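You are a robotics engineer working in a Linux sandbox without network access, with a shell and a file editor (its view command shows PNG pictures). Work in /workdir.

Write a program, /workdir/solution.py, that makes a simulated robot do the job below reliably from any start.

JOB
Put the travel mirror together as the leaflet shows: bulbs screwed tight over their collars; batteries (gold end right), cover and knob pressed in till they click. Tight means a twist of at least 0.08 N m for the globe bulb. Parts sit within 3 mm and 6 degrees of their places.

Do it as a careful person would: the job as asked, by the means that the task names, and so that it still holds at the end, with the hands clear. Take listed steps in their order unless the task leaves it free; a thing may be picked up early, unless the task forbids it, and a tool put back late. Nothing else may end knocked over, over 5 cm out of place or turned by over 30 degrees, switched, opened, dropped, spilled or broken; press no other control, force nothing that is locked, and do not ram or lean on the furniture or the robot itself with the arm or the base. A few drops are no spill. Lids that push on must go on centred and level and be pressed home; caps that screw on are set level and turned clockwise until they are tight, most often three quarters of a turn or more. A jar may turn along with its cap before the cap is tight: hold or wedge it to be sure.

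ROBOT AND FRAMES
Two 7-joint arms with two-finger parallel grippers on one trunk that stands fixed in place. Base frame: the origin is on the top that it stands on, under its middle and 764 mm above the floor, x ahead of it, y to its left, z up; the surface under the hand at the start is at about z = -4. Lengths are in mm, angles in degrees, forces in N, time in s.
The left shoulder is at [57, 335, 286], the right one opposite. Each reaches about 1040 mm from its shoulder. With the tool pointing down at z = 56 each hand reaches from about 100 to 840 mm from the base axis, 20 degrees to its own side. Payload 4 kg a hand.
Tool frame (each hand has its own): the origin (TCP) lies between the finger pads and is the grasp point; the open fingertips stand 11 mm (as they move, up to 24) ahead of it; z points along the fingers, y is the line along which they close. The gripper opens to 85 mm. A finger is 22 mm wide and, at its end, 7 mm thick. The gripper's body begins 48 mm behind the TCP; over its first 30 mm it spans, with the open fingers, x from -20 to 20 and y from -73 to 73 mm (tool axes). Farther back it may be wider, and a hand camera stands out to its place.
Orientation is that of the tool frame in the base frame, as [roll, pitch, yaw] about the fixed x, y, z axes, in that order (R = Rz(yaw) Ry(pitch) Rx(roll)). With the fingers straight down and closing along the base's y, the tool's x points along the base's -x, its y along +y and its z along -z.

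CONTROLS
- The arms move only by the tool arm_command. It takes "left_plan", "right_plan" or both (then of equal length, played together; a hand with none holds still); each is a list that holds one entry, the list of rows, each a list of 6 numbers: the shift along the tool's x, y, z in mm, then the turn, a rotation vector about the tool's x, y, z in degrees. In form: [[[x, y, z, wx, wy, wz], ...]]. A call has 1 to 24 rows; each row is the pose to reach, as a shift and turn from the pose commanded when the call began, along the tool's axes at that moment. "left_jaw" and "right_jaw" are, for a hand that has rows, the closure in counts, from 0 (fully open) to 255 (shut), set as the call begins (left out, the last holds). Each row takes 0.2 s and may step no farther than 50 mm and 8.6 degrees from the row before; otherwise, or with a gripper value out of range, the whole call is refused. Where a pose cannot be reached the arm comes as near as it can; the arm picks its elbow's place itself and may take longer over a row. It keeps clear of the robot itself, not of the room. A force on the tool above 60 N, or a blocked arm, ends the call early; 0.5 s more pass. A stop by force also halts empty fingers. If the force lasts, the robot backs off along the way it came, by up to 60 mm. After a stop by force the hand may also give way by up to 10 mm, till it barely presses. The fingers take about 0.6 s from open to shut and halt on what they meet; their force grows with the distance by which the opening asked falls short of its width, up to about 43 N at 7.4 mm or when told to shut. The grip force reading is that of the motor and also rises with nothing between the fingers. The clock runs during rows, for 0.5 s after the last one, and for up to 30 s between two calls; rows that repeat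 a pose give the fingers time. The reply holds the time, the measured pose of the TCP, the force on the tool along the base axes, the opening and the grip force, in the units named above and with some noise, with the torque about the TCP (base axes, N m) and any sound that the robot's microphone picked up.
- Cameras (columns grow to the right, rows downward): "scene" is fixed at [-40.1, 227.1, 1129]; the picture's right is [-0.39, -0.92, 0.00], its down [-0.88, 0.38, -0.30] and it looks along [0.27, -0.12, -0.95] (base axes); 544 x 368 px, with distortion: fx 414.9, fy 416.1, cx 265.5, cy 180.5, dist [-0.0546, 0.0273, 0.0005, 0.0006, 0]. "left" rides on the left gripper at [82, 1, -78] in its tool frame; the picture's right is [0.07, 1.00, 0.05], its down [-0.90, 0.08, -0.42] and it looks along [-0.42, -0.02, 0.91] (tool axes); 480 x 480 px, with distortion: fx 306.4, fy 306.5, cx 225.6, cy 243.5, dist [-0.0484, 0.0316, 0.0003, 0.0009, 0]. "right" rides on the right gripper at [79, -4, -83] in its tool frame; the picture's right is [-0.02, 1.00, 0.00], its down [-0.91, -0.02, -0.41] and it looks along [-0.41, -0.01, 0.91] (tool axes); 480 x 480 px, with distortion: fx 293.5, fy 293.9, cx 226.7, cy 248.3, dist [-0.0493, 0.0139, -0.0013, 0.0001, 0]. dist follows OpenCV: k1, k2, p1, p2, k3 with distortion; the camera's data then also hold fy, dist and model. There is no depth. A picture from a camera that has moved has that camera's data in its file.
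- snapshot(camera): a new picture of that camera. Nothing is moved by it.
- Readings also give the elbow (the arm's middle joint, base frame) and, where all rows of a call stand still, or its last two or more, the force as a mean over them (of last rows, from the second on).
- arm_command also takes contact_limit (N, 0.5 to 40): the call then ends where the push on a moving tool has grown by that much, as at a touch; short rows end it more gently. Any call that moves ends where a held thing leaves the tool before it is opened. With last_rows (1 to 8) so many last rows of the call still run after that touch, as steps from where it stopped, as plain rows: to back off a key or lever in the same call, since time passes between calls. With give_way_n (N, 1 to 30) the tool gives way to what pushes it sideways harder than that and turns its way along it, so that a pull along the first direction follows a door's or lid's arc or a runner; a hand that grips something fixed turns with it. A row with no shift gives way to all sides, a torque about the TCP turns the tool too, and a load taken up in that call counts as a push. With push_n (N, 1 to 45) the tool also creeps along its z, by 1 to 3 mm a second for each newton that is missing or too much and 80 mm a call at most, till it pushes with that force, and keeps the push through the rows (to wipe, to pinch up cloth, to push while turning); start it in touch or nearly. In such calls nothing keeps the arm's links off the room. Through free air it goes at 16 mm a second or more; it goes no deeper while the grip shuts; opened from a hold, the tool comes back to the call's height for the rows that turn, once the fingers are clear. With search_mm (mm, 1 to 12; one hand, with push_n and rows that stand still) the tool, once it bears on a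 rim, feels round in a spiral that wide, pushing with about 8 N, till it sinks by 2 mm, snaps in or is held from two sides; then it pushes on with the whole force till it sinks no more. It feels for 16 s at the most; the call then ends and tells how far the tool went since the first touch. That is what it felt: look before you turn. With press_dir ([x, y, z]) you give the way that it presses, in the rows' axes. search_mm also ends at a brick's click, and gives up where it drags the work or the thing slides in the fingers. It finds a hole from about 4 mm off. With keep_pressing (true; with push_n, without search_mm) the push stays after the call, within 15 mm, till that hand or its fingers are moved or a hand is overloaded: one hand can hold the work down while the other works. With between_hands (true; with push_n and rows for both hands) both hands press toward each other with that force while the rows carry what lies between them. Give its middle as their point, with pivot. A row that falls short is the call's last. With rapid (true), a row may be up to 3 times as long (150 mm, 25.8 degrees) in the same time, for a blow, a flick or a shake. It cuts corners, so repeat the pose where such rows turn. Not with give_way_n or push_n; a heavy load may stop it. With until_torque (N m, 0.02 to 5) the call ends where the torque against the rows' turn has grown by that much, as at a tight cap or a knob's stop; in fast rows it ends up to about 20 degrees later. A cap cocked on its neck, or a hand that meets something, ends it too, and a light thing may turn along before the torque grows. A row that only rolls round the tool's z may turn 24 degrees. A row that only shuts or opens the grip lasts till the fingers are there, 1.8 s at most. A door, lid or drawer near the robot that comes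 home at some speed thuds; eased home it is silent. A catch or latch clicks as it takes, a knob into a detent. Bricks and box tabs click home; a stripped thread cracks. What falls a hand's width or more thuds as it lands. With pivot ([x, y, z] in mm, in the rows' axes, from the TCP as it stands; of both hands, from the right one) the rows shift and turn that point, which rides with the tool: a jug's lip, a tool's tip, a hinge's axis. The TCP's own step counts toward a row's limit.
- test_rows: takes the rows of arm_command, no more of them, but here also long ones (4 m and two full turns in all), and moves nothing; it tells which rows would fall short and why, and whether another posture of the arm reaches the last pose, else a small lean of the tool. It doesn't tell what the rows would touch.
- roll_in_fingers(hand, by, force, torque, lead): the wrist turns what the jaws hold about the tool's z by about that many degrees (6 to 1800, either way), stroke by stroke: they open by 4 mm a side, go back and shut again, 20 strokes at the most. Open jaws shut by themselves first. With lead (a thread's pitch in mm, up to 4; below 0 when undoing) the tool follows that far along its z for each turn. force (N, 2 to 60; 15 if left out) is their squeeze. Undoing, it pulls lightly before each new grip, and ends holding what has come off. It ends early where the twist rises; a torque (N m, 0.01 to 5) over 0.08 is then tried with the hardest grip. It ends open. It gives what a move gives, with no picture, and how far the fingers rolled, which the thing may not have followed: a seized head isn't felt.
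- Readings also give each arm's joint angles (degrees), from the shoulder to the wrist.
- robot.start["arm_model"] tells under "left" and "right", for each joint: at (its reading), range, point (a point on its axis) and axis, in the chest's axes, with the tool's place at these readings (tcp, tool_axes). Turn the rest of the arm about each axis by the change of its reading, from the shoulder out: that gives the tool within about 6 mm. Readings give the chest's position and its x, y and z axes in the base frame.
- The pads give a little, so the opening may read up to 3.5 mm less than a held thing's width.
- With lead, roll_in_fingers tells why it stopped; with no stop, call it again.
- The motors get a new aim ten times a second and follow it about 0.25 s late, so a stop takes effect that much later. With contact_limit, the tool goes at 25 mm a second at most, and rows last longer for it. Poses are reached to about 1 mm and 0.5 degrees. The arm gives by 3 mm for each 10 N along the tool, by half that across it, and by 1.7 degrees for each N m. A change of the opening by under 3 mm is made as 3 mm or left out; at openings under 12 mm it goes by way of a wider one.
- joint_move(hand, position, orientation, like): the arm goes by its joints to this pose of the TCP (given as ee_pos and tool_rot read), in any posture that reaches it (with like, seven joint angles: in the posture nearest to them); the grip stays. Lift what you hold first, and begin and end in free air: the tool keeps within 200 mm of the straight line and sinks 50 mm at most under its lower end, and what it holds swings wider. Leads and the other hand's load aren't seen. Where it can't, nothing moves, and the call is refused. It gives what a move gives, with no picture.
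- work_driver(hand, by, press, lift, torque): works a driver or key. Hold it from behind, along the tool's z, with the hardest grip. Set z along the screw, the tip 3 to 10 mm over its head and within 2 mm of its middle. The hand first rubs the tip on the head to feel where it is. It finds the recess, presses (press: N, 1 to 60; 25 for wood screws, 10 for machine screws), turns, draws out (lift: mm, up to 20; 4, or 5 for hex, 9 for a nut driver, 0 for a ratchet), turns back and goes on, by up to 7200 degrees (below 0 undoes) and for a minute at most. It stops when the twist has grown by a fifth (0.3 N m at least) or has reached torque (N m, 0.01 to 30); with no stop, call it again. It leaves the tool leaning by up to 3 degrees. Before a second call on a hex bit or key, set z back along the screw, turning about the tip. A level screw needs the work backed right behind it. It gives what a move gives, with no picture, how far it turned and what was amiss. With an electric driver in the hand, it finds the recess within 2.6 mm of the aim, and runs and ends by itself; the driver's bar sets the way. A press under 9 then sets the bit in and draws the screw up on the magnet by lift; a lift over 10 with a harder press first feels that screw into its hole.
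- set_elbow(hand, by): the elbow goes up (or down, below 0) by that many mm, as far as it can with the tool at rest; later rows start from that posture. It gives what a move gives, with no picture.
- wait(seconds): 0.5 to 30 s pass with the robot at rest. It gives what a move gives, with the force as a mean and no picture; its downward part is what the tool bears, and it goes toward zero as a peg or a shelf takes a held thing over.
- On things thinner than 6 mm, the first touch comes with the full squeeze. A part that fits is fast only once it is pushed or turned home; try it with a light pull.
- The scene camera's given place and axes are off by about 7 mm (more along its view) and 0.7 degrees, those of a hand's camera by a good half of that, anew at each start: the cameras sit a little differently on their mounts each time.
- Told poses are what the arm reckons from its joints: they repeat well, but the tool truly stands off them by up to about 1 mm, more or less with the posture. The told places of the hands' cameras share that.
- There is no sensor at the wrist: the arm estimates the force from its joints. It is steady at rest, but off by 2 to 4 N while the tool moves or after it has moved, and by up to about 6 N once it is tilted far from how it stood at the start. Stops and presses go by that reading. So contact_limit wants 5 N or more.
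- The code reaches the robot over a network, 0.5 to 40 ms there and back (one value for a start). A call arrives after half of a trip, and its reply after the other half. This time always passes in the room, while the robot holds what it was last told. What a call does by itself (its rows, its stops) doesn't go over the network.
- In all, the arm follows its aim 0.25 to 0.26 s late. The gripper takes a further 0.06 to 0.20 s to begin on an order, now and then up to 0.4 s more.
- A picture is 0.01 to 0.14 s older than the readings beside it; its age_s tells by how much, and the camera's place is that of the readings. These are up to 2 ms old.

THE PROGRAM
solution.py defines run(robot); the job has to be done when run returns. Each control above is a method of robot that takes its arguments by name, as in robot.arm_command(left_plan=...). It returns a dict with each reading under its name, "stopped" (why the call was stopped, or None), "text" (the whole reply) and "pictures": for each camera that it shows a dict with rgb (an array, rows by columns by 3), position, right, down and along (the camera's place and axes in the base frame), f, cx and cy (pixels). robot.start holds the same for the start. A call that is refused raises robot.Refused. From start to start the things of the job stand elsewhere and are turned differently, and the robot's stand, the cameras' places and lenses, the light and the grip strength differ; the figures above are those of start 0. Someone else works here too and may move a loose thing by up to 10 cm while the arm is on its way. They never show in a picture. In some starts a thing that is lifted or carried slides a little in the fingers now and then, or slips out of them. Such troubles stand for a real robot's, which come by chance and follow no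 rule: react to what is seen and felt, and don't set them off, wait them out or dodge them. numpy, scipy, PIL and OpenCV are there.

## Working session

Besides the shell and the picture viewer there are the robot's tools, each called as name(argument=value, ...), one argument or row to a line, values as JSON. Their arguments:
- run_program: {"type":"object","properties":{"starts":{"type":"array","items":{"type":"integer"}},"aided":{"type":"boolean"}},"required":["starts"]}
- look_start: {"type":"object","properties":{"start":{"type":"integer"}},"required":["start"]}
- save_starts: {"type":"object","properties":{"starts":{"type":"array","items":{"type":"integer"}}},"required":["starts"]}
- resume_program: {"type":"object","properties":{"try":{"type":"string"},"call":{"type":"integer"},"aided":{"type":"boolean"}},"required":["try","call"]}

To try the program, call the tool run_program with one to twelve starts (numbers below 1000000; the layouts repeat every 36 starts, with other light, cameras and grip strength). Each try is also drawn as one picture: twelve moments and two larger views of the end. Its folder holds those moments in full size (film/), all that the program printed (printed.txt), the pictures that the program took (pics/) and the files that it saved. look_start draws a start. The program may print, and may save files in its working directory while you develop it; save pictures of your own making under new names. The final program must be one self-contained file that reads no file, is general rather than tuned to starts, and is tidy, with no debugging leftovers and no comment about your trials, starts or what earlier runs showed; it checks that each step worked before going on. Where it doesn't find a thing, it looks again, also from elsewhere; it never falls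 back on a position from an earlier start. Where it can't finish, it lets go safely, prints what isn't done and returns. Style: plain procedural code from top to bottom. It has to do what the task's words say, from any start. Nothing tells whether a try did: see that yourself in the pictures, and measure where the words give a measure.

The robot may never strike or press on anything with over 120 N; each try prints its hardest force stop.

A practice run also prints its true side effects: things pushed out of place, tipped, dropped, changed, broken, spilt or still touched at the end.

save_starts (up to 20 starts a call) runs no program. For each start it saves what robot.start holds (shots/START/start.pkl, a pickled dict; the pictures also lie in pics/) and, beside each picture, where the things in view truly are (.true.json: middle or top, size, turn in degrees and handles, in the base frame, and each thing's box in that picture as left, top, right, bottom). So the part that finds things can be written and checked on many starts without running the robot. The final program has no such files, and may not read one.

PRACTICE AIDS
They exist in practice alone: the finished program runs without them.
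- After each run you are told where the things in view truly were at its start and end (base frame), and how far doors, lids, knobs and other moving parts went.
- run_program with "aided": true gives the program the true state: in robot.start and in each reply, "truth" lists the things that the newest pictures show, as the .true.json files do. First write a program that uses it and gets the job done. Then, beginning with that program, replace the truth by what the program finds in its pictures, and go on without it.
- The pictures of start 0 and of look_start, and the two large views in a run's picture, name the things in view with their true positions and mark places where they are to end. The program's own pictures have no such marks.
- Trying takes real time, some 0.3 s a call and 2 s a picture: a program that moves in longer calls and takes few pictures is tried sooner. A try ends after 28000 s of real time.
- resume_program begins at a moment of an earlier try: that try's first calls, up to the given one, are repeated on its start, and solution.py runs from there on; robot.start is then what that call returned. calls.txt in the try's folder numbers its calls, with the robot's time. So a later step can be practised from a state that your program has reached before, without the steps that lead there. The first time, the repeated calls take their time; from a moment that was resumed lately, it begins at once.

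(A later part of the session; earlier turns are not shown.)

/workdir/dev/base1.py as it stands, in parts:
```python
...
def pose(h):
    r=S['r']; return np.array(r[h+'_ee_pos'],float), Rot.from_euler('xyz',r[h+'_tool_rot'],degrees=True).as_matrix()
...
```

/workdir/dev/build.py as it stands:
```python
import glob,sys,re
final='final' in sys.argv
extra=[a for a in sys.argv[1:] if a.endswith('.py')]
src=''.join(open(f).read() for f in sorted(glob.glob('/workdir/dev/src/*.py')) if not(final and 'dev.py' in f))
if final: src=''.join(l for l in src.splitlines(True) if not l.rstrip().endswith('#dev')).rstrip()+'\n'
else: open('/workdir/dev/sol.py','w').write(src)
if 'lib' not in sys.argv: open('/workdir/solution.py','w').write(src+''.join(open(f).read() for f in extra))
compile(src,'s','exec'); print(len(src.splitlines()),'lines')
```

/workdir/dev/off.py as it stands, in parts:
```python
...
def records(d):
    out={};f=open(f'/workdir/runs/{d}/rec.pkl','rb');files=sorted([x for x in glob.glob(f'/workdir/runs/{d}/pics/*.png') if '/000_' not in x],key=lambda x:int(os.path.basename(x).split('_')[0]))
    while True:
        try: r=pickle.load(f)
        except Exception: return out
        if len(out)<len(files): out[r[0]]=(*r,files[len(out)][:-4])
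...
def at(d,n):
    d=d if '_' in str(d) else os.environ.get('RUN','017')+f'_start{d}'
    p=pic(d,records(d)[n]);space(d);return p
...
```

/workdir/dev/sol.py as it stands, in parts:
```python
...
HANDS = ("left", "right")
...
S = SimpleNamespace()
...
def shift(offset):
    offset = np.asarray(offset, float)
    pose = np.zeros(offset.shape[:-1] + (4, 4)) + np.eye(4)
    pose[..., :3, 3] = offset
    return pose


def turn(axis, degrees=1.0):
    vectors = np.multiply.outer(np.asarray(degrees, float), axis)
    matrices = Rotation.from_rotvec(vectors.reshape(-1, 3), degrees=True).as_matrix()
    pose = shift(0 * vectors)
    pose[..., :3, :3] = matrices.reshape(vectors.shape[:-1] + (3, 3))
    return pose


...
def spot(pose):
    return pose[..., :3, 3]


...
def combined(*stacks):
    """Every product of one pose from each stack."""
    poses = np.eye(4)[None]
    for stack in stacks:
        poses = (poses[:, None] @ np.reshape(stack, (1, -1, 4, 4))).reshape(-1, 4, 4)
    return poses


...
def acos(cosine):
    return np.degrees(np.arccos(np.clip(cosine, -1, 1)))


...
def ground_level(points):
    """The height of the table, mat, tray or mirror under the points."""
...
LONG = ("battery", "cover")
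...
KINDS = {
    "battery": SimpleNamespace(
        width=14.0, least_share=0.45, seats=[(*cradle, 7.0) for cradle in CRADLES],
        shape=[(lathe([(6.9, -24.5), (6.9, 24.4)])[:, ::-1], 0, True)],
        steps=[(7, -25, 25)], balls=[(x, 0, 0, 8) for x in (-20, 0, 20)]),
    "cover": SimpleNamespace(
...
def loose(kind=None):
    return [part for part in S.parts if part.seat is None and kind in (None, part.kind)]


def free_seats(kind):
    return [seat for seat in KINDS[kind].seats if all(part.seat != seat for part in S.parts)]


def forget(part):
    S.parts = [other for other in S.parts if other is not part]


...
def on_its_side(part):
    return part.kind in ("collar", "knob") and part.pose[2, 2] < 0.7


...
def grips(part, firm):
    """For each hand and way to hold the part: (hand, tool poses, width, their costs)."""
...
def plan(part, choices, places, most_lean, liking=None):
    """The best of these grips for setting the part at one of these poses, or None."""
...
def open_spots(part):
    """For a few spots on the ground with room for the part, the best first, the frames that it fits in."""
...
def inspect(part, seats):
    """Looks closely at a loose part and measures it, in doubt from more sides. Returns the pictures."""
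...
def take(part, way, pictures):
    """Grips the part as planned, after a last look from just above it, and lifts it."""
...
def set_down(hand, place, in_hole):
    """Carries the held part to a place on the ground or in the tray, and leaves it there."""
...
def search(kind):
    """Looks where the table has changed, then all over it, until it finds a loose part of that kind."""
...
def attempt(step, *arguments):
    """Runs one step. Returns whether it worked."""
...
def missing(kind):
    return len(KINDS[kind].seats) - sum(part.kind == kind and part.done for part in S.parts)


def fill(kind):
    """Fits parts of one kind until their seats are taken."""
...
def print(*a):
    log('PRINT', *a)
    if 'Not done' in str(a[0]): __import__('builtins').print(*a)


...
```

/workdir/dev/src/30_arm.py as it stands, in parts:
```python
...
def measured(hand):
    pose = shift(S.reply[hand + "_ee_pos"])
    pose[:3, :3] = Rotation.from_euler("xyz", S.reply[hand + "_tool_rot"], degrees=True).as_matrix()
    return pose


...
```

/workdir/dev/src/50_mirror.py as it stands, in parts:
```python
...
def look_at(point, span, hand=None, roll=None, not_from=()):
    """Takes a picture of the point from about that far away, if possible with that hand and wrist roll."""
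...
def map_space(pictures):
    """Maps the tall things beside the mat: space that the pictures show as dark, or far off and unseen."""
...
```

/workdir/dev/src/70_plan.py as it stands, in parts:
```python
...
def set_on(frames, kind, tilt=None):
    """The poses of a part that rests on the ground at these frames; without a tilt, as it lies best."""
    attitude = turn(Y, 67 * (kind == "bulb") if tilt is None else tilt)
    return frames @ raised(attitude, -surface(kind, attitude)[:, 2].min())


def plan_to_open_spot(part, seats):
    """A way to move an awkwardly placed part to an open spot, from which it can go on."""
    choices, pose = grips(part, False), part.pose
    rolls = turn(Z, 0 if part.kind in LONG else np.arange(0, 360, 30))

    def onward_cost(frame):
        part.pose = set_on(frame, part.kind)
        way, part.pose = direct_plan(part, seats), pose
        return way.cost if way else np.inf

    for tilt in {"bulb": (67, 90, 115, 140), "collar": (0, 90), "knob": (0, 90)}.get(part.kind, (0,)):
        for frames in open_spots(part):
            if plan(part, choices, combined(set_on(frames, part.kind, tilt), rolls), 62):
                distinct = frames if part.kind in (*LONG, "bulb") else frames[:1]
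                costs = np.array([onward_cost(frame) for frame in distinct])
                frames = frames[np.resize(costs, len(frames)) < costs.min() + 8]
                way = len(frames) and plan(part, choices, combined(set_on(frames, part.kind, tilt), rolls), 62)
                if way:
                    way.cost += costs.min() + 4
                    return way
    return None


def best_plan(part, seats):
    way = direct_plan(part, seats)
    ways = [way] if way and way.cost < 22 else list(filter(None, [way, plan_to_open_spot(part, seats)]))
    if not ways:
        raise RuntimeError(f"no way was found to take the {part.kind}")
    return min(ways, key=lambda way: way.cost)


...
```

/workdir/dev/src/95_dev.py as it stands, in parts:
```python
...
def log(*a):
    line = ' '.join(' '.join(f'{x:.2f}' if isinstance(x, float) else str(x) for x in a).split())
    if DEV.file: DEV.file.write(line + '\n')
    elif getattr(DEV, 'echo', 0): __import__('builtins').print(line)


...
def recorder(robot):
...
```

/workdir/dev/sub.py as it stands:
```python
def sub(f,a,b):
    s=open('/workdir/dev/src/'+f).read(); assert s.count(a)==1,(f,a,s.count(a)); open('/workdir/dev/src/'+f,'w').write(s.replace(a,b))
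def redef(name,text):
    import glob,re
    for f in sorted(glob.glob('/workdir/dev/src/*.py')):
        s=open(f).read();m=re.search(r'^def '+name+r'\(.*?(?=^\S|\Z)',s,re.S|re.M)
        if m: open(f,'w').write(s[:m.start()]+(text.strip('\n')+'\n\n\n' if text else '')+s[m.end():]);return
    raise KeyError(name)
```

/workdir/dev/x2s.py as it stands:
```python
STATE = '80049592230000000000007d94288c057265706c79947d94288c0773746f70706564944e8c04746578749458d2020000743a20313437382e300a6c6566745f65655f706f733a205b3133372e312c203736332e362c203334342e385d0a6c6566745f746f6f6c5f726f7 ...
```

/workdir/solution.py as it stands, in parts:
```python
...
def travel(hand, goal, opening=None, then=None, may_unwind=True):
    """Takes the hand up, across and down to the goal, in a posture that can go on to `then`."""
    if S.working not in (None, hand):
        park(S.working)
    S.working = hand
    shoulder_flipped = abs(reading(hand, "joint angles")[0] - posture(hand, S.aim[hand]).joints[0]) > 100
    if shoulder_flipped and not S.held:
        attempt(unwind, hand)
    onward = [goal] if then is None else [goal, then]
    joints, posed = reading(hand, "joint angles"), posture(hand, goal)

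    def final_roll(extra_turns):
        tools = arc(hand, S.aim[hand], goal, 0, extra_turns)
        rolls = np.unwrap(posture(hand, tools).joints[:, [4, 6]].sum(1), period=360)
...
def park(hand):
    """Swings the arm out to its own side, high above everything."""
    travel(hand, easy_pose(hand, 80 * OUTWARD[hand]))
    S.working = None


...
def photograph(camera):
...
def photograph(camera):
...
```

```bash
cd /workdir/dev; cat src/60_parts.py | grep -v '#dev'; cat ../runs/033_start283/printed.txt | uniq -c
```

```text
# ---------------------------------------------------------------- finding the parts

def along_edges(picture, pixels, normals):
    """Near 1 where the picture has an edge with that normal, near 0 or below elsewhere."""
    x, y = normals[..., 0], normals[..., 1]
    return dot(sample(picture.grain, pixels), np.stack([x * x - y * y, 2 * x * y], -1))


def ring_score(picture, middles, first, second):
    """How well circles with these middles and radius vectors lie on edges."""
    at = project(picture, middles).astype(np.float32)
    a, b = (project(picture, middles + radius).astype(np.float32) - at for radius in (first, second))
    return np.mean([-along_edges(picture, at + a * x + b * y, unit(b * x - a * y))
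                    for x, y, _ in circle(1, 0, count=20).astype(np.float32)], axis=0)


def peaks(score, least, most):
    """The grid places of the highest local maxima."""
    score = score.astype(np.float32)
    places = np.argwhere((score > least) & (score == cv2.dilate(score, np.ones((9, 9), np.uint8))))
    return sorted(map(tuple, places), key=lambda place: -score[place])[:most]


def resting(picture, point, height):
    """Where the line of sight through the point passes that high over the ground."""
    eye = spot(viewpoint(picture))
    levels = S.kit[2, 3] + S.scale * np.array([0, TRAY_LEVEL, MAT_LEVEL, TABLE_LEVEL])
    points = eye + np.outer((levels + height * S.scale - eye[2]) / (point[2] - eye[2]), point - eye)
    return points[np.argmax(ground_level(points) > levels - 3)]


def ground_view(picture, height):
    """The plan view of what the picture shows about that high over the mat."""
    eye = viewpoint(picture)
    level = S.kit[2, 3] + S.scale * (MAT_LEVEL + height)
    span = (level - eye[2, 3]) / min(eye[2, 2], -0.5)
    middle = (spot(eye) + span * eye[:3, 2]) * (X + Y) + level * Z
    return plan_view(picture, middle, min(span, 340), 2)


def tipped(points, degrees):
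    """Turns by so many degrees down the mat's edge, for things at these points beside it."""
    local = apply(inv(scaled(S.kit)), points)[..., :2]
    outward = (local - np.clip(local, np.add(MAT[::2], 3), np.add(MAT[1::2], -3))) @ S.kit[:3, :2].T
    return turn(np.cross(Z, unit(outward)) * degrees)


def bulb_guesses(picture):
    points, _, seen = ground_view(picture, 24)
    radius, score = KINDS["bulb"].width / 2 * S.scale, np.zeros(seen.shape)
    sight = unit(points[seen] - spot(viewpoint(picture)))
    first = unit(np.cross(sight, Y))
    score[seen] = ring_score(picture, points[seen], radius * first, radius * np.cross(sight, first))
    return [shift(resting(picture, points[place], 20)) for place in peaks(score, 0.42, 10)]


def ring_guesses(picture, kind):
    """Poses for collars or knobs that stand level, or hang over the mat's edge."""
    def best_places(where, first, second):
        score = np.zeros(seen.shape)
        score[where] = np.mean([ring_score(picture, points[where], r * first, r * second) for r in radii], 0)
        return [points[place] for place in peaks(score, 0.42, 20)]

    points, _, seen = ground_view(picture, 13 if kind == "collar" else 15)
    radii = S.scale * np.array([KINDS[kind].width / 2] + [11.1] * (kind == "collar"))
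    tops = [shift(resting(picture, point, 16)) for point in best_places(seen, X, Y)]
    at_edge = seen & (abs(inside(MAT, S.kit, points) + 12) < 12)
    if at_edge.any():
        lies = tipped(points[at_edge], 24)
        hanging = best_places(at_edge, lies[:, :3, 0], lies[:, :3, 1])
        tops += [shift(point) @ tipped(point, 24)[0] for point in hanging]
    return [top @ shift(-8 * S.scale * Z) for top in tops]


def battery_guesses(picture):
    points, _, seen = ground_view(picture, 7)
    blueness = np.log((picture.rgb[..., 2] + 15) / (picture.rgb[..., 0] + 15))
    plan = sample(cv2.GaussianBlur(blueness, (0, 0), 2), project(picture, points))
    trials = combined(turn(Z, np.arange(0, 360, 10)), shift(np.outer(np.arange(-6, 25, 2), X)))
    blue, gold = (S.scale * box(a, b, -3, 3, 1, 2) for a, b in ((-21, 3), (11, 21)))
    guesses = []
    for place in peaks((plan - np.median(plan[seen])) * seen, 0.35, 14):
        poses = shift(resting(picture, points[place], 7)) @ trials
        at_blue, at_gold = (sample(blueness, project(picture, apply(poses, end))) for end in (blue, gold))
        contrast = (at_blue.mean(1) - at_gold.mean(1)) * (at_blue.mean(1) > -0.1)
        if contrast.max() > 0.7:
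            poses = combined(poses[np.argsort(-contrast)[:12]], shift(np.outer([-1.5, 0, 1.5], Y)))
            votes = [edge_votes(picture, KINDS["battery"].shape, pose)[1].sum() for pose in poses]
            guesses.append(poses[np.argmax(votes)])
    return guesses


def cover_guesses(picture):
    points, colours, seen = ground_view(picture, 16)
    light, guesses = np.log(colours.min(2) + 20), []
    middle = np.array(seen.shape) / 2
    for yaw in np.arange(0, 180, 2.0):
        rotation = cv2.getRotationMatrix2D(middle, yaw, 1)
        rows, known = (cv2.blur(cv2.warpAffine(image, rotation, seen.shape), (3, 1))
                       for image in (light, seen.astype(np.float32)))
        ridge = cv2.erode(rows, np.ones((9, 1))) - np.maximum(np.roll(rows, 10, 0), np.roll(rows, -10, 0))
        votes = np.clip(ridge / 0.08 - 1, -1, 1) * (cv2.erode(known, np.ones((21, 1))) > 0.99)
        score = cv2.blur(votes, (int(119 * S.scale), 3), borderType=cv2.BORDER_CONSTANT)
        place = cv2.invertAffineTransform(rotation) @ [*cv2.minMaxLoc(score)[3], 1]
        top = resting(picture, points[0, 0] + 2 * np.r_[place, 0], 19.4)
        guesses.append((score.max(), shift(top - 9.7 * S.scale * Z) @ turn(Z, yaw)))
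    return [pose for score, pose in sorted(guesses, key=lambda guess: -guess[0])[:3] if score > 0.4]


def adjust(kind, pose, pictures, spreads, reaches=(4, 3, 2, 2), shape=None):
    """Fits a part's pose to the pictures; the spreads are along and about the base axes."""
    def moved(values):
        return shift(values[:3]) @ turned(pose, turn(values[3:6]))

    def view(picture):
        to_camera = inv(viewpoint(picture))
        return picture, shape or KINDS[kind].shape, lambda values: to_camera @ scaled(moved(values))

    values, shares = fit([view(picture) for picture in pictures], spreads, reaches)
    return moved(values), shares


def edge_votes(picture, shape, pose):
    """The points of a shape's outline, and for each from 0 to 1 how surely an edge runs there."""
    placing = inv(viewpoint(picture)) @ scaled(pose)
    points, normals, shades = outline(picture, shape, placing)
    pixels = through_lens(picture, apply(placing, points))
    _, strength = nearest_edges(picture, pixels, normals, shades, 2)
    return points, np.maximum(along_edges(picture, pixels, normals), 0) * strength / (strength + 4)


def bulb_direction(globe, pictures):
    """The pose of a bulb whose globe is known: its base points where the pictures show one."""
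    def evidence(pose, picture):
        points, votes = edge_votes(picture, KINDS["bulb"].shape, pose)
        sight = unit(spot(globe - viewpoint(picture)))
        metal = points[:, 2] < -22.1
        counted = points[:, 2] > -32.5
        if pose[:3, 2] @ sight > 0.8:  # seen against the globe, the metal base has to look dark
            disc = apply(scaled(globe @ swing(-Z, sight)), circle(14, 0))
            base = apply(scaled(pose), lathe([(4, -25), (4, -31)]))
            white, dark = (np.median(sample(picture.rgb, project(picture, area))) for area in (disc, base))
            counted = metal | (norm(points, axis=1) < 20.01)
            votes = np.where(metal & (dark > 0.7 * white), -0.5, votes)
        return (votes - np.where(metal, 0.15, 0.25))[counted].sum()

    def score(pose):
        return sum(evidence(pose, picture) for picture in pictures)

    def bare_globe(picture):
        return evidence(globe @ swing(Z, unit(spot(viewpoint(picture) - globe))), picture)

    def at_rest(heading):
        """The poses with the base that way: sunk to the ground, and level if it has room for that."""
        poses = globe @ turn(Z, heading) @ turn(Y, np.arange(120, 65, -2))
        gaps = over_ground("bulb", poses)
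        sunk = np.argmax(np.r_[gaps[1:] < min(gaps[0], 0) - 2, True])
        return poses[[sunk, min(sunk, 15)]]

    lying = max((pose for heading in range(0, 360, 10) for pose in at_rest(heading)), key=score)
    heading = atan2(lying[1, 2], lying[0, 2])
    lying = max((pose for change in range(-6, 7, 2) for pose in at_rest(heading + change)), key=score)
    in_hole = norm(spot(tray_holes() - globe)[:, :2], axis=1).min() < 4.5
    if (in_hole or over_ground("bulb", globe) > -4) and score(lying) < 1.15 * score(globe):
        return globe
    if in_hole and score(lying) < 1.05 * sum(map(bare_globe, pictures)):
        return globe
    wedged = max(combined(globe, turn(Z, np.arange(0, 360, 20)), turn(Y, [67, 90, 112, 140, 165])), key=score)
    wedged = max(combined(wedged, turn(X, np.arange(-10, 11, 5)), turn(Y, np.arange(-12, 13, 6))), key=score)
    return wedged if score(wedged) > 1.07 * score(lying) else lying


def tray_holes():
    """The poses of bulbs that stand in the tray."""
    return S.tray @ shift(S.scale * np.array([(*hole, TRAY_LEVEL + 21.6) for hole in TRAY_HOLES]))


def confirm(kind, pose, picture):
    """Fits a guess to one picture. Returns the pose and the share of its outline that is there."""
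    reaches = np.array([4, 3, 2, 2]) * np.sqrt(picture.focal[0] / norm(spot(pose - viewpoint(picture))))
    shape = KINDS[kind].shape[:1] if kind == "bulb" else None
    spreads = {"bulb": [3, 3, 2, 0.01, 0.01, 0.01], "cover": [6, 6, 6, 2, 2, 6]}.get(kind, [3, 3, 2, 8, 8, 6])
    pose, shares = adjust(kind, pose, [picture], spreads, reaches, shape)
    return pose, shares[0]


def in_view(picture, kind, pose):
    points = apply(scaled(pose), KINDS[kind].shape[0][0])
    eye = spot(viewpoint(picture))
    return (is_clear(picture, project(picture, points)).mean() > (0.6 if kind == "cover" else 0.85)
            and unit(eye - spot(pose))[2] > 0.55 and not hidden(spot(pose), eye))


def loose(kind=None):
    return [part for part in S.parts if part.seat is None and kind in (None, part.kind)]


def free_seats(kind):
    return [seat for seat in KINDS[kind].seats if all(part.seat != seat for part in S.parts)]


def forget(part):
    S.parts = [other for other in S.parts if other is not part]


def forget_surplus(wanted):
    """Forgets the most doubtful loose parts where more were seen than the mirror takes."""
    for kind in KINDS:
        ranked = sorted(loose(kind), key=lambda part: (part is not wanted, -part.share))
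        for part in ranked[len(free_seats(kind)):]:
            forget(part)


def new_part(kind, pose, share, picture):
    return SimpleNamespace(kind=kind, pose=pose, share=share, span=norm(spot(pose - viewpoint(picture))),
                           seat=None, proud=0, done=False, failures=0, grips=[])


def is_upright(part):
    return part.pose[2, 2] > 0.95


def on_its_side(part):
    return part.kind in ("collar", "knob") and part.pose[2, 2] < 0.7


def is_credible(kind, pose, share):
    """Whether a fitted outline is that of a part, and not an edge or a fitting of the mirror."""
    if share <= KINDS[kind].least_share or pose[2, 3] < ground_level(spot(pose)) and kind == "cover":
        return False
    return kind in LONG or distance(spot(pose), fittings()) > 9 or kind != "knob" and share > 0.88


def sightings(picture):
    """The loose parts that one picture shows."""
    found = []
    for kind in filter(free_seats, KINDS):
        finder = {"battery": battery_guesses, "cover": cover_guesses, "bulb": bulb_guesses}.get(kind)
        for guess in finder(picture) if finder else ring_guesses(picture, kind):
            pose, share = confirm(kind, guess, picture)
            if is_credible(kind, pose, share) and in_view(picture, kind, pose):
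                found.append(new_part(kind, pose, share, picture))
    taken = [thing for part in S.parts if part.seat for thing in part_obstacles(part)]
    kept = []
    for part in sorted(found, key=lambda part: 0.25 * (part.kind == "knob") - part.share):
        if distance(spot(part.pose), taken) > 3:
            kept.append(part)
            taken += part_obstacles(part)
    return kept


def scan(picture):
    """Brings the list of loose parts up to date with a picture."""
    def worth(part):
        return part.share - part.span / 500

    missed = loose()
    for seen in sightings(picture):
        within = 60 if seen.kind == "cover" else 18
        same = [part for part in missed if norm(spot(part.pose - seen.pose)) < within]
        known = next((part for part in same if part.kind == seen.kind), None)
        missed = [part for part in missed if part is not known]
        moved = known and norm(spot(known.pose - seen.pose)) > 6 and seen.span < 330
        if same and worth(seen) < max(map(worth, same)) and not moved:
            continue
        if seen.kind == "bulb":
            seen.pose = bulb_direction(shift(spot(seen.pose)), [picture])
        if known:
            known.pose, known.share, known.span = seen.pose, seen.share, seen.span
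        else:
            S.parts.append(seen)
    for part in missed:
        near = norm(spot(part.pose - viewpoint(picture))) < 290
        if near and in_view(picture, part.kind, part.pose) and not on_its_side(part):
            if confirm(part.kind, part.pose, picture)[1] < KINDS[part.kind].least_share - 0.1:
                forget(part)


def on_an_edge(part):
    """Whether the part lies at a step in the ground."""
    return np.ptp(ground_level(surface(part.kind, shift(circle(5, 0, count=4)) @ part.pose))) > 1


def settled(kind, poses, picture):
    """The poses, moved along the picture's line of sight until they rest on the ground."""
    for _ in range(2):
        sight = spot(poses - viewpoint(picture))
        poses = shift(-sight * (over_ground(kind, poses) / sight[:, 2])[:, None]) @ poses
    return poses


def measure(part, pictures):
    """Refines a loose part's pose from close pictures. Returns the share of its outline that they show.

    From a single picture, the part is taken to rest level on the ground.
    """
    kind, pose = part.kind, part.pose
    sight = spot(pose - viewpoint(pictures[0]))
    spin = 5 * (kind in LONG) + 0.01

    def best_fit(starts, spreads, shape=None):
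        return max((adjust(kind, start, pictures, spreads, (7, 5, 3, 2), shape) for start in starts),
                   key=lambda result: result[1].mean())

    if kind == "bulb":
        starts = shift(spot(pose) + np.outer([0, 8, -8, 16], sight / sight[2]))
        pose, shares = best_fit(starts[:1] if len(pictures) == 1 else starts, [3, 3, 3, 0.01, 0.01, 0.01], BALL)
        pose = bulb_direction(pose, pictures)
    else:
        level = shift(spot(pose)) @ turn(Z, atan2(pose[1, 0], pose[0, 0]))
        heights = np.unique(ground_level(surface(kind, level))) + S.scale * KINDS[kind].seats[0][2] - pose[2, 3]
        beside = shift(np.outer([0, -3.5, 3.5] if kind == "battery" else [0], Y))
        starts = combined(shift(np.outer(heights, sight / sight[2])) @ level, beside)
        pose, shares = best_fit(starts, [2, 2, 0.02, 0.01, 0.01, spin])
        if len(pictures) > 1:
            tilts = {"battery": turn(Y, [0, -12, 12, -24, 24]), "cover": turn(Y, [0, -4, 4, -8, 8])}.get(
                kind, turn(circle(22, 0, count=8)))
            tilted = settled(kind, level @ tilts, pictures[0]) if shares.mean() < 0.9 else []
            free, free_shares = best_fit([part.pose, *tilted], [3, 3, 3, 6, 6, 6])
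            if free_shares.mean() > shares.mean() + (0.08 if on_an_edge(part) or free[2, 2] < 0.9 else 0.2):
                pose, shares = free, free_shares
        if kind == "battery":
            pose = shift(spot(pose)) @ turn(Z, atan2(pose[1, 0], pose[0, 0])) @ turn(Y, acos(pose[2, 0]) - 90)
    lowest = ground_level(surface(kind, pose)).min() + S.scale * min(KINDS[kind].seats[0][2], 20)
    if shares[-1] > 0.4:
        part.pose = raised(pose, max(lowest - pose[2, 3], 0))
    return shares[-1]


def changed_spots():
    """Where the scene camera shows a small thing that it didn't show at first, the plainest first."""
    def detail(rgb):
        return cv2.GaussianBlur(abs(rgb - cv2.medianBlur(rgb.astype(np.uint8), 21)).mean(2), (0, 0), 3)

    now = without(photograph("scene"), S.parts)
    now.clear &= S.overview.clear
    change = cv2.GaussianBlur(abs(now.rgb - S.overview.rgb).mean(2), (0, 0), 3)
    points, _, seen = plan_view(now, spot(on_kit(0, 0, MAT_LEVEL + 12)), 750, 4)
    score = sample(change * (detail(now.rgb) > detail(S.overview.rgb)), project(now, points)) * seen
    return [resting(now, points[place], 15) for place in peaks(score, 9, 6)]


def side_pose(kind, point, pictures):
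    """The best pose for a collar or knob on its side near the point, and its share of the outline."""
    ticks = np.arange(-12, 13, 6)
    spots = np.array([point + (x, y, 0) for x in ticks for y in ticks])
    spots[:, 2] = ground_level(spots) + S.scale * KINDS[kind].width / 2
    fits = [adjust(kind, start, pictures, [3, 3, 0.5, 0.01, 0.01, 8], (6, 3, 2))
            for start in combined(shift(spots), turn(Z, np.arange(0, 360, 24)), turn(Y, 90))]
    pose, shares = max(fits, key=lambda result: result[1].mean())
    return pose, shares.mean()


      1 Trouble: the left arm cannot get there
      1 Trouble: the collar is no longer where it was
      1 Trouble: the part slipped out of the fingers
      1 Trouble: the collar is not where it was seen
      2 Trouble: the collar is no longer where it was
      3 Trouble: the collar is not where it was seen
      1 Trouble: the collar is no longer where it was
      1 Trouble: a collar could not be fitted
      1 Not done: 1 x collar.
      1 Not done: 6 x bulb.
```

```bash
cd /workdir; wc -l runs/033_start283/calls.txt; ls runs/033_start283/pics/*.png | awk -F/ '{print $4}' | awk -F_ '$1>480{printf "%s ", $0}' | sed 's/.png//g' | cut -c1-1800; cat dev/mt.py | head -30
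```

```text
1063 runs/033_start283/calls.txt
1004_right 1011_right 1015_right 1018_right 1021_right 1027_right 1034_right 1037_right 1040_right 1043_right 1049_right 1056_right 1059_right 1062_right 1065_right 1072_right 1079_right 1082_right 1085_right 1088_right 1094_right 1101_right 1104_right 1107_right 1110_right 1116_right 483_right 489_right 497_right 500_right 503_right 506_right 512_right 519_right 522_right 526_right 529_right 532_right 535_right 538_right 541_right 544_right 547_right 550_right 553_right 556_right 560_right 566_right 573_right 576_right 579_right 582_right 590_left 594_left 601_right 604_right 607_right 610_right 613_right 616_right 619_right 623_right 626_right 629_right 632_right 635_right 638_right 644_right 651_right 654_right 658_right 661_right 667_right 674_right 677_right 680_right 683_right 689_right 697_right 700_right 703_right 706_right 712_right 719_right 722_right 725_right 728_right 735_right 742_right 745_right 748_right 751_right 757_right 764_right 767_right 770_right 773_right 780_right 787_right 790_right 793_right 796_right 802_right 809_right 812_right 815_right 819_right 825_right 832_right 835_right 838_right 841_right 847_right 854_right 857_right 860_right 864_right 870_right 877_right 880_right 883_right 886_right 892_right 899_right 902_right 905_right 908_right 915_right 922_right 925_right 928_right 931_right 937_right 944_right 947_right 950_right 953_right 959_right 967_right 970_right 973_right 976_right 982_right 989_right 992_right 995_right 998_right 
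import glob,os,sys,cv2,numpy as np
d,a,b=sys.argv[1],int(sys.argv[2]),int(sys.argv[3]);sz=int(os.environ.get('SZ',220));C=int(os.environ.get('C',7))
fs=sorted(glob.glob(f'/workdir/runs/{d}/pics/*.png'),key=lambda f:int(os.path.basename(f).split('_')[0]))
t=[]
for f in fs:
    n=int(os.path.basename(f).split('_')[0])
    if a<=n<=b:
        im=cv2.resize(cv2.imread(f),(sz,sz),interpolation=cv2.INTER_AREA);cv2.putText(im,os.path.basename(f)[:-4],(2,12),0,.45,(0,0,255));t.append(im)
print(len(t));t=t[::int(os.environ.get('K',1))][:int(os.environ.get('N',35))];t+=[0*t[0]]*(-len(t)%C)
cv2.imwrite('/workdir/v/a.png',np.vstack([np.hstack(t[i:i+C]) for i in range(0,len(t),C)]))
```

```bash
cd /workdir/dev; cat > /tmp/e.py <<'E'
from sub import *
sub('70_plan.py','''    for tilt in {"bulb": (67, 90, 115, 140), "collar": (0, 90), "knob": (0, 90)}.get(part.kind, (0,)):
''','''    tilts = (67, 90, 115, 140) if part.kind == "bulb" else (0, 30, 42, 90)  # up to 42, a part falls flat
    for tilt in tilts[:1] if part.kind in LONG else tilts:
''')
E
PYTHONPATH=. python3 /tmp/e.py; cd ..; python3 dev/build.py lib; cd dev; ls ../runs/034_start283/st_* | awk -F/ '{printf "%s ", $4}'; cat > /tmp/a.py <<'E'
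from off import *
import time
d='034_start283'
R=records(d); n=min(k for k in R if k>=433)
at(d,n)
print([(p.kind,spot(p.pose).round().tolist()) for p in loose('collar')])
part=loose('collar')[0]
for xy in [(424,-347),tuple(spot(part.pose)[:2]),(600,-200),(250,-100)]:
  for h in (0,70,150,260):
    pt=np.r_[xy,0.]; pt[2]=ground_level(pt[None])[0]
    part.pose=set_on(shift(pt)@turn(Z,h),'collar',90)
    t=time.process_time()
    try:
        w=best_plan(part,free_seats('collar'))
        print(xy,h,w.hand,round(w.cost,1),'w',round(w.width,1),'lean',acos(-w.tool[2,2]).round(),'tilt',acos(w.place[2,2]).round(),w.seat,spot(w.place).round(),round(time.process_time()-t,1))
    except Exception as e: print(xy,h,e)
E
PYTHONPATH=.:$PYTHONPATH python3 /tmp/a.py
```

```text
2126 lines
st_110.pkl st_129.pkl st_158.pkl st_183.pkl st_203.pkl st_220.pkl st_254.pkl st_263.pkl st_286.pkl st_305.pkl st_322.pkl st_339.pkl st_361.pkl st_378.pkl st_405.pkl st_433.pkl st_452.pkl st_495.pkl st_538.pkl st_581.pkl st_604.pkl st_647.pkl st_671.pkl st_711.pkl st_733.pkl st_776.pkl st_787.pkl st_83.pkl st_survey.pkl []Traceback (most recent call last):
  File "/tmp/a.py", line 7, in <module>
    part=loose('collar')[0]
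         ~~~~~~~~~~~~~~~^^^
IndexError: list index out of range
```

```bash
cd /workdir/dev; sed -i 's/k>=433/k>=405/' /tmp/a.py; PYTHONPATH=.:$PYTHONPATH python3 /tmp/a.py; grep -n "=====" ../runs/034_start283/log.txt | cut -c1-100
```

```text
[('collar', [425.0, -347.0, 8.0])]
(424, -347) 0 right 19.4 w 32.9 lean 0.0 tilt 30.0 None [ 397. -434.   16.] 0.6
(424, -347) 70 right 14.3 w 32.9 lean 30.0 tilt 30.0 None [ 425. -346.   16.] 1.0
(424, -347) 150 left 17.5 w 32.9 lean 30.0 tilt 30.0 None [ 425. -346.   16.] 0.9
(424, -347) 260 right 14.0 w 32.9 lean 15.0 tilt 30.0 None [ 425. -346.   16.] 0.8
(np.float64(425.1206385574488), np.float64(-347.24416610766605)) 0 right 19.4 w 32.9 lean 0.0 tilt 30.0 None [ 397. -434.   16.] 0.6
(np.float64(425.1206385574488), np.float64(-347.24416610766605)) 70 right 14.3 w 32.9 lean 30.0 tilt 30.0 None [ 425. -346.   16.] 1.0
(np.float64(425.1206385574488), np.float64(-347.24416610766605)) 150 left 17.5 w 32.9 lean 30.0 tilt 30.0 None [ 425. -346.   16.] 0.9
(np.float64(425.1206385574488), np.float64(-347.24416610766605)) 260 right 13.9 w 32.9 lean 15.0 tilt 30.0 None [ 425. -346.   16.] 0.8
(600, -200) 0 no way was found to take the collar
(600, -200) 70 no way was found to take the collar
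(600, -200) 150 no way was found to take the collar
(600, -200) 260 no way was found to take the collar
(250, -100) 0 no way was found to take the collar
(250, -100) 70 no way was found to take the collar
(250, -100) 150 no way was found to take the collar
(250, -100) 260 right 25.4 w 15.8 lean 12.0 tilt 42.0 None [ 425. -346.   17.] 0.6
103:===== battery [ 382.73 -380.6 7.51] -> [-114.7 -106. 7. ]
139:===== battery [ 382.93 -477.5 8.1 ] -> [ -56.9 -106. 7. ]
168:===== battery [ 409.3 -558.53 -2.61] -> [ 0.9 -106. 7. ]
208:===== battery [ 378.67 -332.68 6.83] -> [ 58.7 -106. 7. ]
242:===== cover [224.04 179.68 9.52] -> [ -28. -106. 9.7]
273:===== knob [ 469.15 -365.62 3.09] -> [ 128. -106. 8.3]
294:===== knob [ 468. -366.39 8.91] -> [ 128. -106. 8.3]
337:===== collar [ 40.32 -241.32 -0.36] -> [126. 99. 8.]
350:===== collar [ 301.55 -466.87 9.22] -> [126. 99. 8.]
381:===== collar [ 300.56 -400.63 9.09] -> [126. 31. 8.]
410:===== collar [ 146.2 -148.07 0.94] -> [126. -37. 8.]
436:===== collar [ 235.43 -467.91 8.66] -> [-126. 99. 8.]
462:===== collar [ 72.86 -447.73 -0.42] -> [-126. -37. 8.]
489:===== collar [ 424.79 -346.92 8.14] -> [-126. -37. 8.]
515:===== collar [ 39.42 -240.33 -0.28] -> [-126. 31. 8.]
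545:===== collar [ 425.12 -347.24 8.09] -> [-126. 31. 8.]
582:===== bulb [356.99 62.03 20.27] -> [-126. 99. 37.2]
608:===== bulb [301.53 194.43 38.23] -> [-126. 99. 37.2]
666:===== bulb [375.33 195.35 38.45] -> [-126. 31. 37.2]
725:===== bulb [446.9 196.11 39.59] -> [-126. -37. 37.2]
784:===== bulb [338.43 270.78 19.9 ] -> [126. 99. 37.2]
813:===== bulb [303.42 121.45 38.98] -> [126. 99. 37.2]
870:===== bulb [461.48 267.98 20.27] -> [126. 31. 37.2]
901:===== bulb [300.82 193.4 41.36] -> [126. 31. 37.2]
955:===== bulb [494.8 146.17 20.13] -> [126. -37. 37.2]
985:===== bulb [301.52 193.64 39.59] -> [126. -37. 37.2]
```

```bash
cd /workdir/dev; cat > x3.py <<'E'


def run(robot):
    robot = recorder(robot)
    vars(S).update(pickle.loads(bytes.fromhex(STATE)))
    S.robot, S.reply = robot, robot.start
    for other in HANDS:
        S.aim[other] = measured(other)
    map_space([])
    kind = next(kind for kind in KINDS if missing(kind))
    for trial in range(3):
        part = loose(kind)[0]
        seats = free_seats(kind)
        def stand():
            pictures = inspect(part, seats)
            frames = open_spots(part)[0]
            way = plan(part, grips(part, True), combined(set_on(frames[trial::3], kind, 90), turn(Z, np.arange(0, 360, 30))), 62)
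            take(part, way, pictures)
            set_down(way.hand, way.place, False)
        attempt(stand)
        log("===== stood", spot(part.pose))
        forget(part)
        if trial < 2:
            search(kind)
            if not loose(kind):
                return
            part = loose(kind)[0]
            log("===== found", spot(part.pose), part.pose[:3, 2])
            for k in range(4):
                if on_its_side(part) and not attempt(advance, part, seats):
                    part.failures += 1
                    attempt(recover, False)
    fill(kind)
    look_at(spot(S.mirror), 300)
E
python3 - <<'E'
import pickle
b=open('/workdir/runs/034_start283/st_405.pkl','rb').read();print(len(b), pickle.loads(b).keys(), pickle.loads(b).get('overview') is None)
open('/workdir/dev/x2s.py','w').write('\nSTATE = "%s"\n'%b.hex())
E
sed -n '/^def dump/,/^def /p' src/95_dev.py
```

```text
9017 dict_keys(['reply', 'sounds', 'working', 'held', 'in_hand', 'parts', 'kit', 'tray', 'mirror', 'scale', 'chance', 'eye', 'aim', 'mount', 'shoulder', 'overview', 'poor_views', 'refused']) False
def dump(name, **extra):
    def light(v):
        if isinstance(v, SimpleNamespace) and hasattr(v, 'rgb'): return ('pic', v.number)
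        if isinstance(v, list) and v and isinstance(v[0], SimpleNamespace) and hasattr(v[0], 'rgb'): return [light(x) for x in v]
        return v
    if DEV.file:
        pickle.dump({k: light(v) for k, v in {**vars(S), **extra}.items() if k not in ('robot', 'unknown')}, open(f'st_{name}.pkl', 'wb'))


_photograph = photograph


def photograph(camera):
```

```bash
cd /workdir; python3 - <<'E'
s=open('dev/x3.py').read()
s=s.replace("    kind = next(","    park(S.working)\n    S.overview = photograph('scene')\n    kind = next(").replace("open_spots(part)[0]","open_spots(part)[1]")
open('dev/x3.py','w').write(s)
E
python3 dev/build.py x3.py x2s.py || python3 dev/build.py dev/x3.py dev/x2s.py; grep -c "stood" solution.py
```

```text
2126 lines
6Traceback (most recent call last):
  File "/workdir/dev/build.py", line 7, in <module>
    if 'lib' not in sys.argv: open('/workdir/solution.py','w').write(src+''.join(open(f).read() for f in extra))
                                                                         ~~~~~~~^^^^^^^^^^^^^^^^^^^^^^^^^^^^^^^
  File "/workdir/dev/build.py", line 7, in <genexpr>
    if 'lib' not in sys.argv: open('/workdir/solution.py','w').write(src+''.join(open(f).read() for f in extra))
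                                                                                 ~~~~^^^
FileNotFoundError: [Errno 2] No such file or directory: 'x3.py'
```

resume_program(
  try="034_start283",
  call=405,
)

```text
start 283: the program ran to its end; ended at 899 s after 164 calls; force stops 0; side effects: none; picture: runs/038_start283/film.png
truly, at the start (base frame, mm): travel mirror middle [334.0, -116.0, 19.0], turned -89.0 degrees; chrome collar middle [145.0, -149.0, -1.0], turned -111.0 degrees; chrome collar middle [298.0, -401.0, 8.0], turned -89.0 degrees; chrome collar middle [299.0, -467.0, 8.0], turned -89.0 degrees; chrome collar middle [39.0, -242.0, -1.0], turned -154.0 degrees; chrome collar middle [233.0, -467.0, 8.0], turned -89.0 degrees; globe bulb middle [344.0, 276.0, 16.0], turned 84.0 degrees; globe bulb middle [491.0, 152.0, 16.0], turned 84.0 degrees; globe bulb middle [351.0, 58.0, 16.0], turned -111.0 degrees; globe bulb middle [374.0, 194.0, 30.0], turned -89.0 degrees; globe bulb middle [464.0, 261.0, 16.0], turned -96.0 degrees; globe bulb middle [302.0, 194.0, 30.0], turned -89.0 degrees; battery middle [380.0, -333.0, 7.0], turned 1.0 degrees; battery middle [381.0, -381.0, 7.0], turned -179.0 degrees; battery middle [407.0, -558.0, -2.0], turned 131.0 degrees; battery middle [382.0, -478.0, 7.0], turned 1.0 degrees
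truly, at the end (base frame, mm): travel mirror middle [334.0, -117.0, 19.0], turned -89.0 degrees; chrome collar middle [300.0, -239.0, 29.0], turned -96.0 degrees; chrome collar middle [366.0, -238.0, 29.0], turned 30.0 degrees; chrome collar middle [431.0, -238.0, 29.0], turned 62.0 degrees; chrome collar middle [361.0, 5.0, 29.0], turned -47.0 degrees; chrome collar middle [296.0, 4.0, 29.0], turned 152.0 degrees; chrome collar middle [428.0, 7.0, 29.0], turned -133.0 degrees; globe bulb middle [344.0, 276.0, 16.0], turned 84.0 degrees; globe bulb middle [491.0, 152.0, 16.0], turned 84.0 degrees; globe bulb middle [351.0, 58.0, 16.0], turned -111.0 degrees; globe bulb middle [374.0, 194.0, 30.0], turned -89.0 degrees; globe bulb middle [464.0, 261.0, 16.0], turned -96.0 degrees; globe bulb middle [302.0, 193.0, 30.0], turned -89.0 degrees; battery cover middle [230.0, -91.0, 31.0], turned -89.0 degrees; dimmer knob middle [232.0, -242.0, 30.0], turned -27.0 degrees; travel mirror work board middle [344.0, -116.0, 5.0], turned -89.0 degrees
```

```bash
cd /workdir; grep -v "^#" runs/038_start283/log.txt | grep -v "follow\|look " | cut -c1-200; grep "last look" runs/038_start283/log.txt | cut -c1-200; cat runs/038_start283/printed.txt
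```

```text
bodies [118377 86814]
parts col[425,-347] bul[374,196] bul[302,194] bul[338,271] bul[460,268] bul[494,146] bul[357,62]
free fit -1.56 0.45 [0.91 0.93] flat [0.69 0.92]
measured collar [ 427.26 -346.9 8.62] 0.00 [0.69 0.92]
in hand [-1.07 0. 25.55] moved [ 1.03 -0.01 0.45] [ 0. 3.61 -0. ] 0.66 27
over place [ 0.44 -0.52 3.2 ]
===== stood [ 338.29 -348.19 20.15]
changed [ 336. -337.] 45.8
parts bul[374,196] bul[302,194] bul[338,271] bul[460,268] bul[494,146] bul[357,62]
parts bul[374,196] bul[302,194] bul[338,271] bul[460,268] bul[494,146] bul[357,62]
parts bul[374,196] bul[302,194] bul[338,271] bul[460,268] bul[494,146] bul[357,62]
on its side [ 339.89 -347.6 16.53] [-0.05 1. -0. ] [0.72 0.71 0.76]
===== found [ 339.89 -347.6 16.53] [-0.05 1. -0. ]
parts bul[374,196] bul[302,194] bul[338,271] bul[460,268] bul[494,146] bul[357,62] col[340,-348]
free fit -0.29 90.87 [0.67 0.79 0.79] flat [0.31 0.33 0.34]
measured collar [ 339.62 -347.69 16.76] 90.87 [0.67 0.79 0.79]
plan collar spot right cost 16.02 lean 30.00 w 32.90 [ 424.92 -346.32 15.62]
in hand [ 0.1 -0. 15.78] moved [ 0.8 -0.1 -0.84] [-0. -0.89 -0. ] 1.06 1
over place [0.1 0.25 0.02]
parts bul[374,196] bul[302,194] bul[338,271] bul[460,268] bul[494,146] bul[357,62] col[429,-340]
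measured collar [ 428.8 -340.16 8.62] 0.00 [0.89]
in hand [ 1.39 -0. 27.39] moved [ 0.7 -0.02 0.64] [-0. 6.87 0. ] 0.75 27
over place [1.78 0.65 2.83]
===== stood [ 339.62 -347.02 19.77]
changed [ 328. -341.] 43.0
parts bul[374,196] bul[302,194] bul[338,271] bul[460,268] bul[494,146] bul[357,62]
parts bul[374,196] bul[302,194] bul[338,271] bul[460,268] bul[494,146] bul[357,62]
parts bul[374,196] bul[302,194] bul[338,271] bul[460,268] bul[494,146] bul[357,62]
on its side [ 340.27 -346.88 16.93] [-0.87 -0.49 -0. ] [0.77 0.6 0.56]
===== found [ 340.27 -346.88 16.93] [-0.87 -0.49 -0. ]
parts bul[374,196] bul[302,194] bul[338,271] bul[460,268] bul[494,146] bul[357,62] col[340,-347]
free fit -0.62 88.97 [0.79 0.88 0.72] flat [0.28 0.44 0.36]
measured collar [ 340.25 -346.94 16.46] 88.97 [0.79 0.88 0.72]
plan collar spot right cost 23.49 lean 12.00 w 15.77 [ 424.92 -346.32 17.38]
in hand [-0.59 0. 26.29] moved [ 0.7 -0.26 -0.18] [-0. 0.12 -0. ] 0.92 1
over place [-0.01 -0.55 -0.68]
parts bul[374,196] bul[302,194] bul[338,271] bul[460,268] bul[494,146] bul[357,62]
parts bul[374,196] bul[302,194] bul[338,271] bul[460,268] bul[494,146] bul[357,62] col[437,-342]
PRINT Trouble: the collar is not where it was seen
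===== stood [ 424.91 -346.87 16.71]
===== collar [ 437.01 -341.63 9.53] -> [-126. 31. 8.]
parts bul[374,196] bul[302,194] bul[338,271] bul[460,268] bul[494,146] bul[357,62] col[437,-342]
measured collar [ 436.58 -341.68 8.62] 0.00 [0.81]
plan collar seat right cost 3.56 lean 0.00 w 32.90 [362.36 6.47 29.67]
in hand [-0.31 0. 18.58] moved [-0.55 -0.01 0.02] [-0. 0.38 0. ] 0.95 1
over place [ 0.21 -0.13 15.39]
over place [-1.77 -0.54 -0.21]
in seat collar [ 0.65 -0.83 0.29] [0.95]
last look [-0.05 0.17 -0.01] 0.00 [0.59 0.94 0.36]
last look [-0.13 0.25 -0. ] 0.00 [0.76 0.74 0.76 0.77]
last look [-3.44 0.52 -0. ] 0.00 [0.75]
last look [-0.03 -0.21 -0. ] 0.00 [0.74 0.86 0.73 0.51]
last look [0.25 0.2 0. ] -0.00 [0.81 0.88]
```

```bash
cd /workdir; python3 - <<'E'
b=open('/workdir/runs/034_start283/st_203.pkl','rb').read()
open('/workdir/dev/x2s.py','w').write('\nSTATE = "%s"\n'%b.hex())
E
python3 dev/build.py dev/x3.py dev/x2s.py; grep -c "===== stood" solution.py
```

```text
2126 lines
1
```

resume_program(
  try="034_start283",
  call=203,
)

```text
start 283: the program ran to its end; ended at 546 s after 135 calls; force stops 0; side effects: none; picture: runs/039_start283/film.png
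truly, at the start (base frame, mm): travel mirror middle [334.0, -116.0, 19.0], turned -89.0 degrees; chrome collar middle [145.0, -149.0, -1.0], turned -111.0 degrees; chrome collar middle [298.0, -401.0, 8.0], turned -89.0 degrees; chrome collar middle [299.0, -467.0, 8.0], turned -89.0 degrees; chrome collar middle [39.0, -242.0, -1.0], turned -154.0 degrees; chrome collar middle [233.0, -467.0, 8.0], turned -89.0 degrees; globe bulb middle [344.0, 276.0, 16.0], turned 84.0 degrees; globe bulb middle [491.0, 152.0, 16.0], turned 84.0 degrees; globe bulb middle [351.0, 58.0, 16.0], turned -111.0 degrees; globe bulb middle [374.0, 194.0, 30.0], turned -89.0 degrees; globe bulb middle [464.0, 261.0, 16.0], turned -96.0 degrees; globe bulb middle [302.0, 194.0, 30.0], turned -89.0 degrees; battery middle [380.0, -333.0, 7.0], turned 1.0 degrees; battery middle [381.0, -381.0, 7.0], turned -179.0 degrees; battery middle [407.0, -558.0, -2.0], turned 131.0 degrees; battery middle [382.0, -478.0, 7.0], turned 1.0 degrees
truly, at the end (base frame, mm): travel mirror middle [334.0, -117.0, 19.0], turned -89.0 degrees; chrome collar middle [145.0, -149.0, -1.0], turned -111.0 degrees; chrome collar middle [299.0, -401.0, 8.0], turned -89.0 degrees; chrome collar middle [299.0, -467.0, 8.0], turned -89.0 degrees; chrome collar middle [39.0, -242.0, -1.0], turned -154.0 degrees; chrome collar middle [233.0, -467.0, 8.0], turned -89.0 degrees; globe bulb middle [344.0, 276.0, 16.0], turned 84.0 degrees; globe bulb middle [491.0, 152.0, 16.0], turned 84.0 degrees; globe bulb middle [351.0, 58.0, 16.0], turned -111.0 degrees; globe bulb middle [374.0, 194.0, 30.0], turned -89.0 degrees; globe bulb middle [464.0, 261.0, 16.0], turned -96.0 degrees; globe bulb middle [302.0, 193.0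, 30.0], turned -89.0 degrees; battery cover middle [230.0, -91.0, 31.0], turned -89.0 degrees; dimmer knob middle [232.0, -242.0, 30.0], turned -88.0 degrees; travel mirror work board middle [344.0, -116.0, 5.0], turned -89.0 degrees; leaflet middle [624.0, -113.0, 124.0], turned -89.0 degrees
CRASH AttributeError("'NoneType' object has no attribute 'hand'")
```

```bash
cd /workdir; grep -v "^#" runs/039_start283/log.txt | grep -v "follow\|^look \|^parts" | cut -c1-200; cat runs/039_start283/printed.txt; SZ=220 C=7 N=35 python3 dev/mt.py 039_start283 0 999
```

```text
bodies [118377 86814]
measured knob [ 468.44 -366.31 8.91] 0.00 [0.69]
free fit -1.85 1.41 [0.86 0.84] flat [0.63 0.7 ]
measured knob [ 468.3 -365.84 8.91] 0.00 [0.63 0.7 ]
last look [-0.12 0.04 -0. ] -0.00 [0.63 0.7 0.22]
PRINT Trouble: the knob is no longer where it was
===== stood [ 468.3 -365.84 8.91]
changed [760. 87.] 9.5 [800. 71.] 9.0
on its side [751.44 77.46 4.06] [-0.02 1. -0. ] [0.56 0.37 0.56]
PRINT Trouble: no hand can look at that place
===== found [ 468.4 -366.91 6.28] [-0.01 -0.06 1. ]
measured knob [ 469.24 -365.5 8.91] 0.00 [0.75]
free fit -3.74 2.38 [0.9 0.92] flat [0.6 0.73]
measured knob [ 468.7 -366.42 5.67] 2.38 [0.9 0.92]
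PRINT Trouble: 'NoneType' object has no attribute 'hand'
CRASH stand:2146 take(part, way, pictures) | take:1602 hand, before = way.hand, part.pose AttributeError("'NoneType' object has no attribute 'hand'")
===== stood [ 468.7 -366.42 8.91]
changed [760. 91.] 23.7 [560. 39.] 7.6 [592. 51.] 7.3
on its side [763.85 98.71 4.07] [-0.08 1. 0. ] [0.6 0.6 0.49]
===== found [763.85 98.71 4.07] [-0.08 1. 0. ]
free fit -5.16 23.51 [0.53 0.53 0.5 ] flat [0.16 0.16 0.19]
measured knob [756.73 105.05 -0.99] 23.51 [0.53 0.53 0.5 ]
PRINT Trouble: no way was found to take the knob
free fit -0.51 22.97 [0.41 0.31] flat [0.17 0.18]
measured knob [754.66 104.85 0.01] 0.00 [0.17 0.18]
PRINT Trouble: the knob is not where it was seen
===== stood [756.73 105.05 0.01]
===== search knob
changed [760. 91.] 23.9 [560. 39.] 7.5 [584. 55.] 7.0 [556. -17.] 5.8
on its side [758.63 74.29 4.08] [-0.14 0.99 -0. ] [0.35 0.52 0.56]
===== knob [ 467.4 -365.28 7.12] -> [ 128. -106. 8.3]
measured knob [ 468.71 -365.79 8.91] 0.00 [0.68]
free fit -0.72 2.34 [0.79 0.88] flat [0.62 0.74]
measured knob [ 468.24 -365.84 8.91] 0.00 [0.62 0.74]
plan knob seat right cost 8.81 lean 12.00 w 24.19 [ 232.49 -242.05 30.04]
last look [ 0.46 0.1 -0. ] -0.00 [0.69 0.83 0.66]
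in hand [-0.14 0. 21.28] moved [-0.17 0.02 -0.41] [ 0. 1.7 -0. ] 1.07 1
over place [0.12 0.2 1.9 ]
over place [0.42 0.3 0.7 ]
in seat knob [-0.15 0.8 0.56] [0.88]
CRASH AttributeError("'NoneType' object has no attribute 'hand'")
34
```

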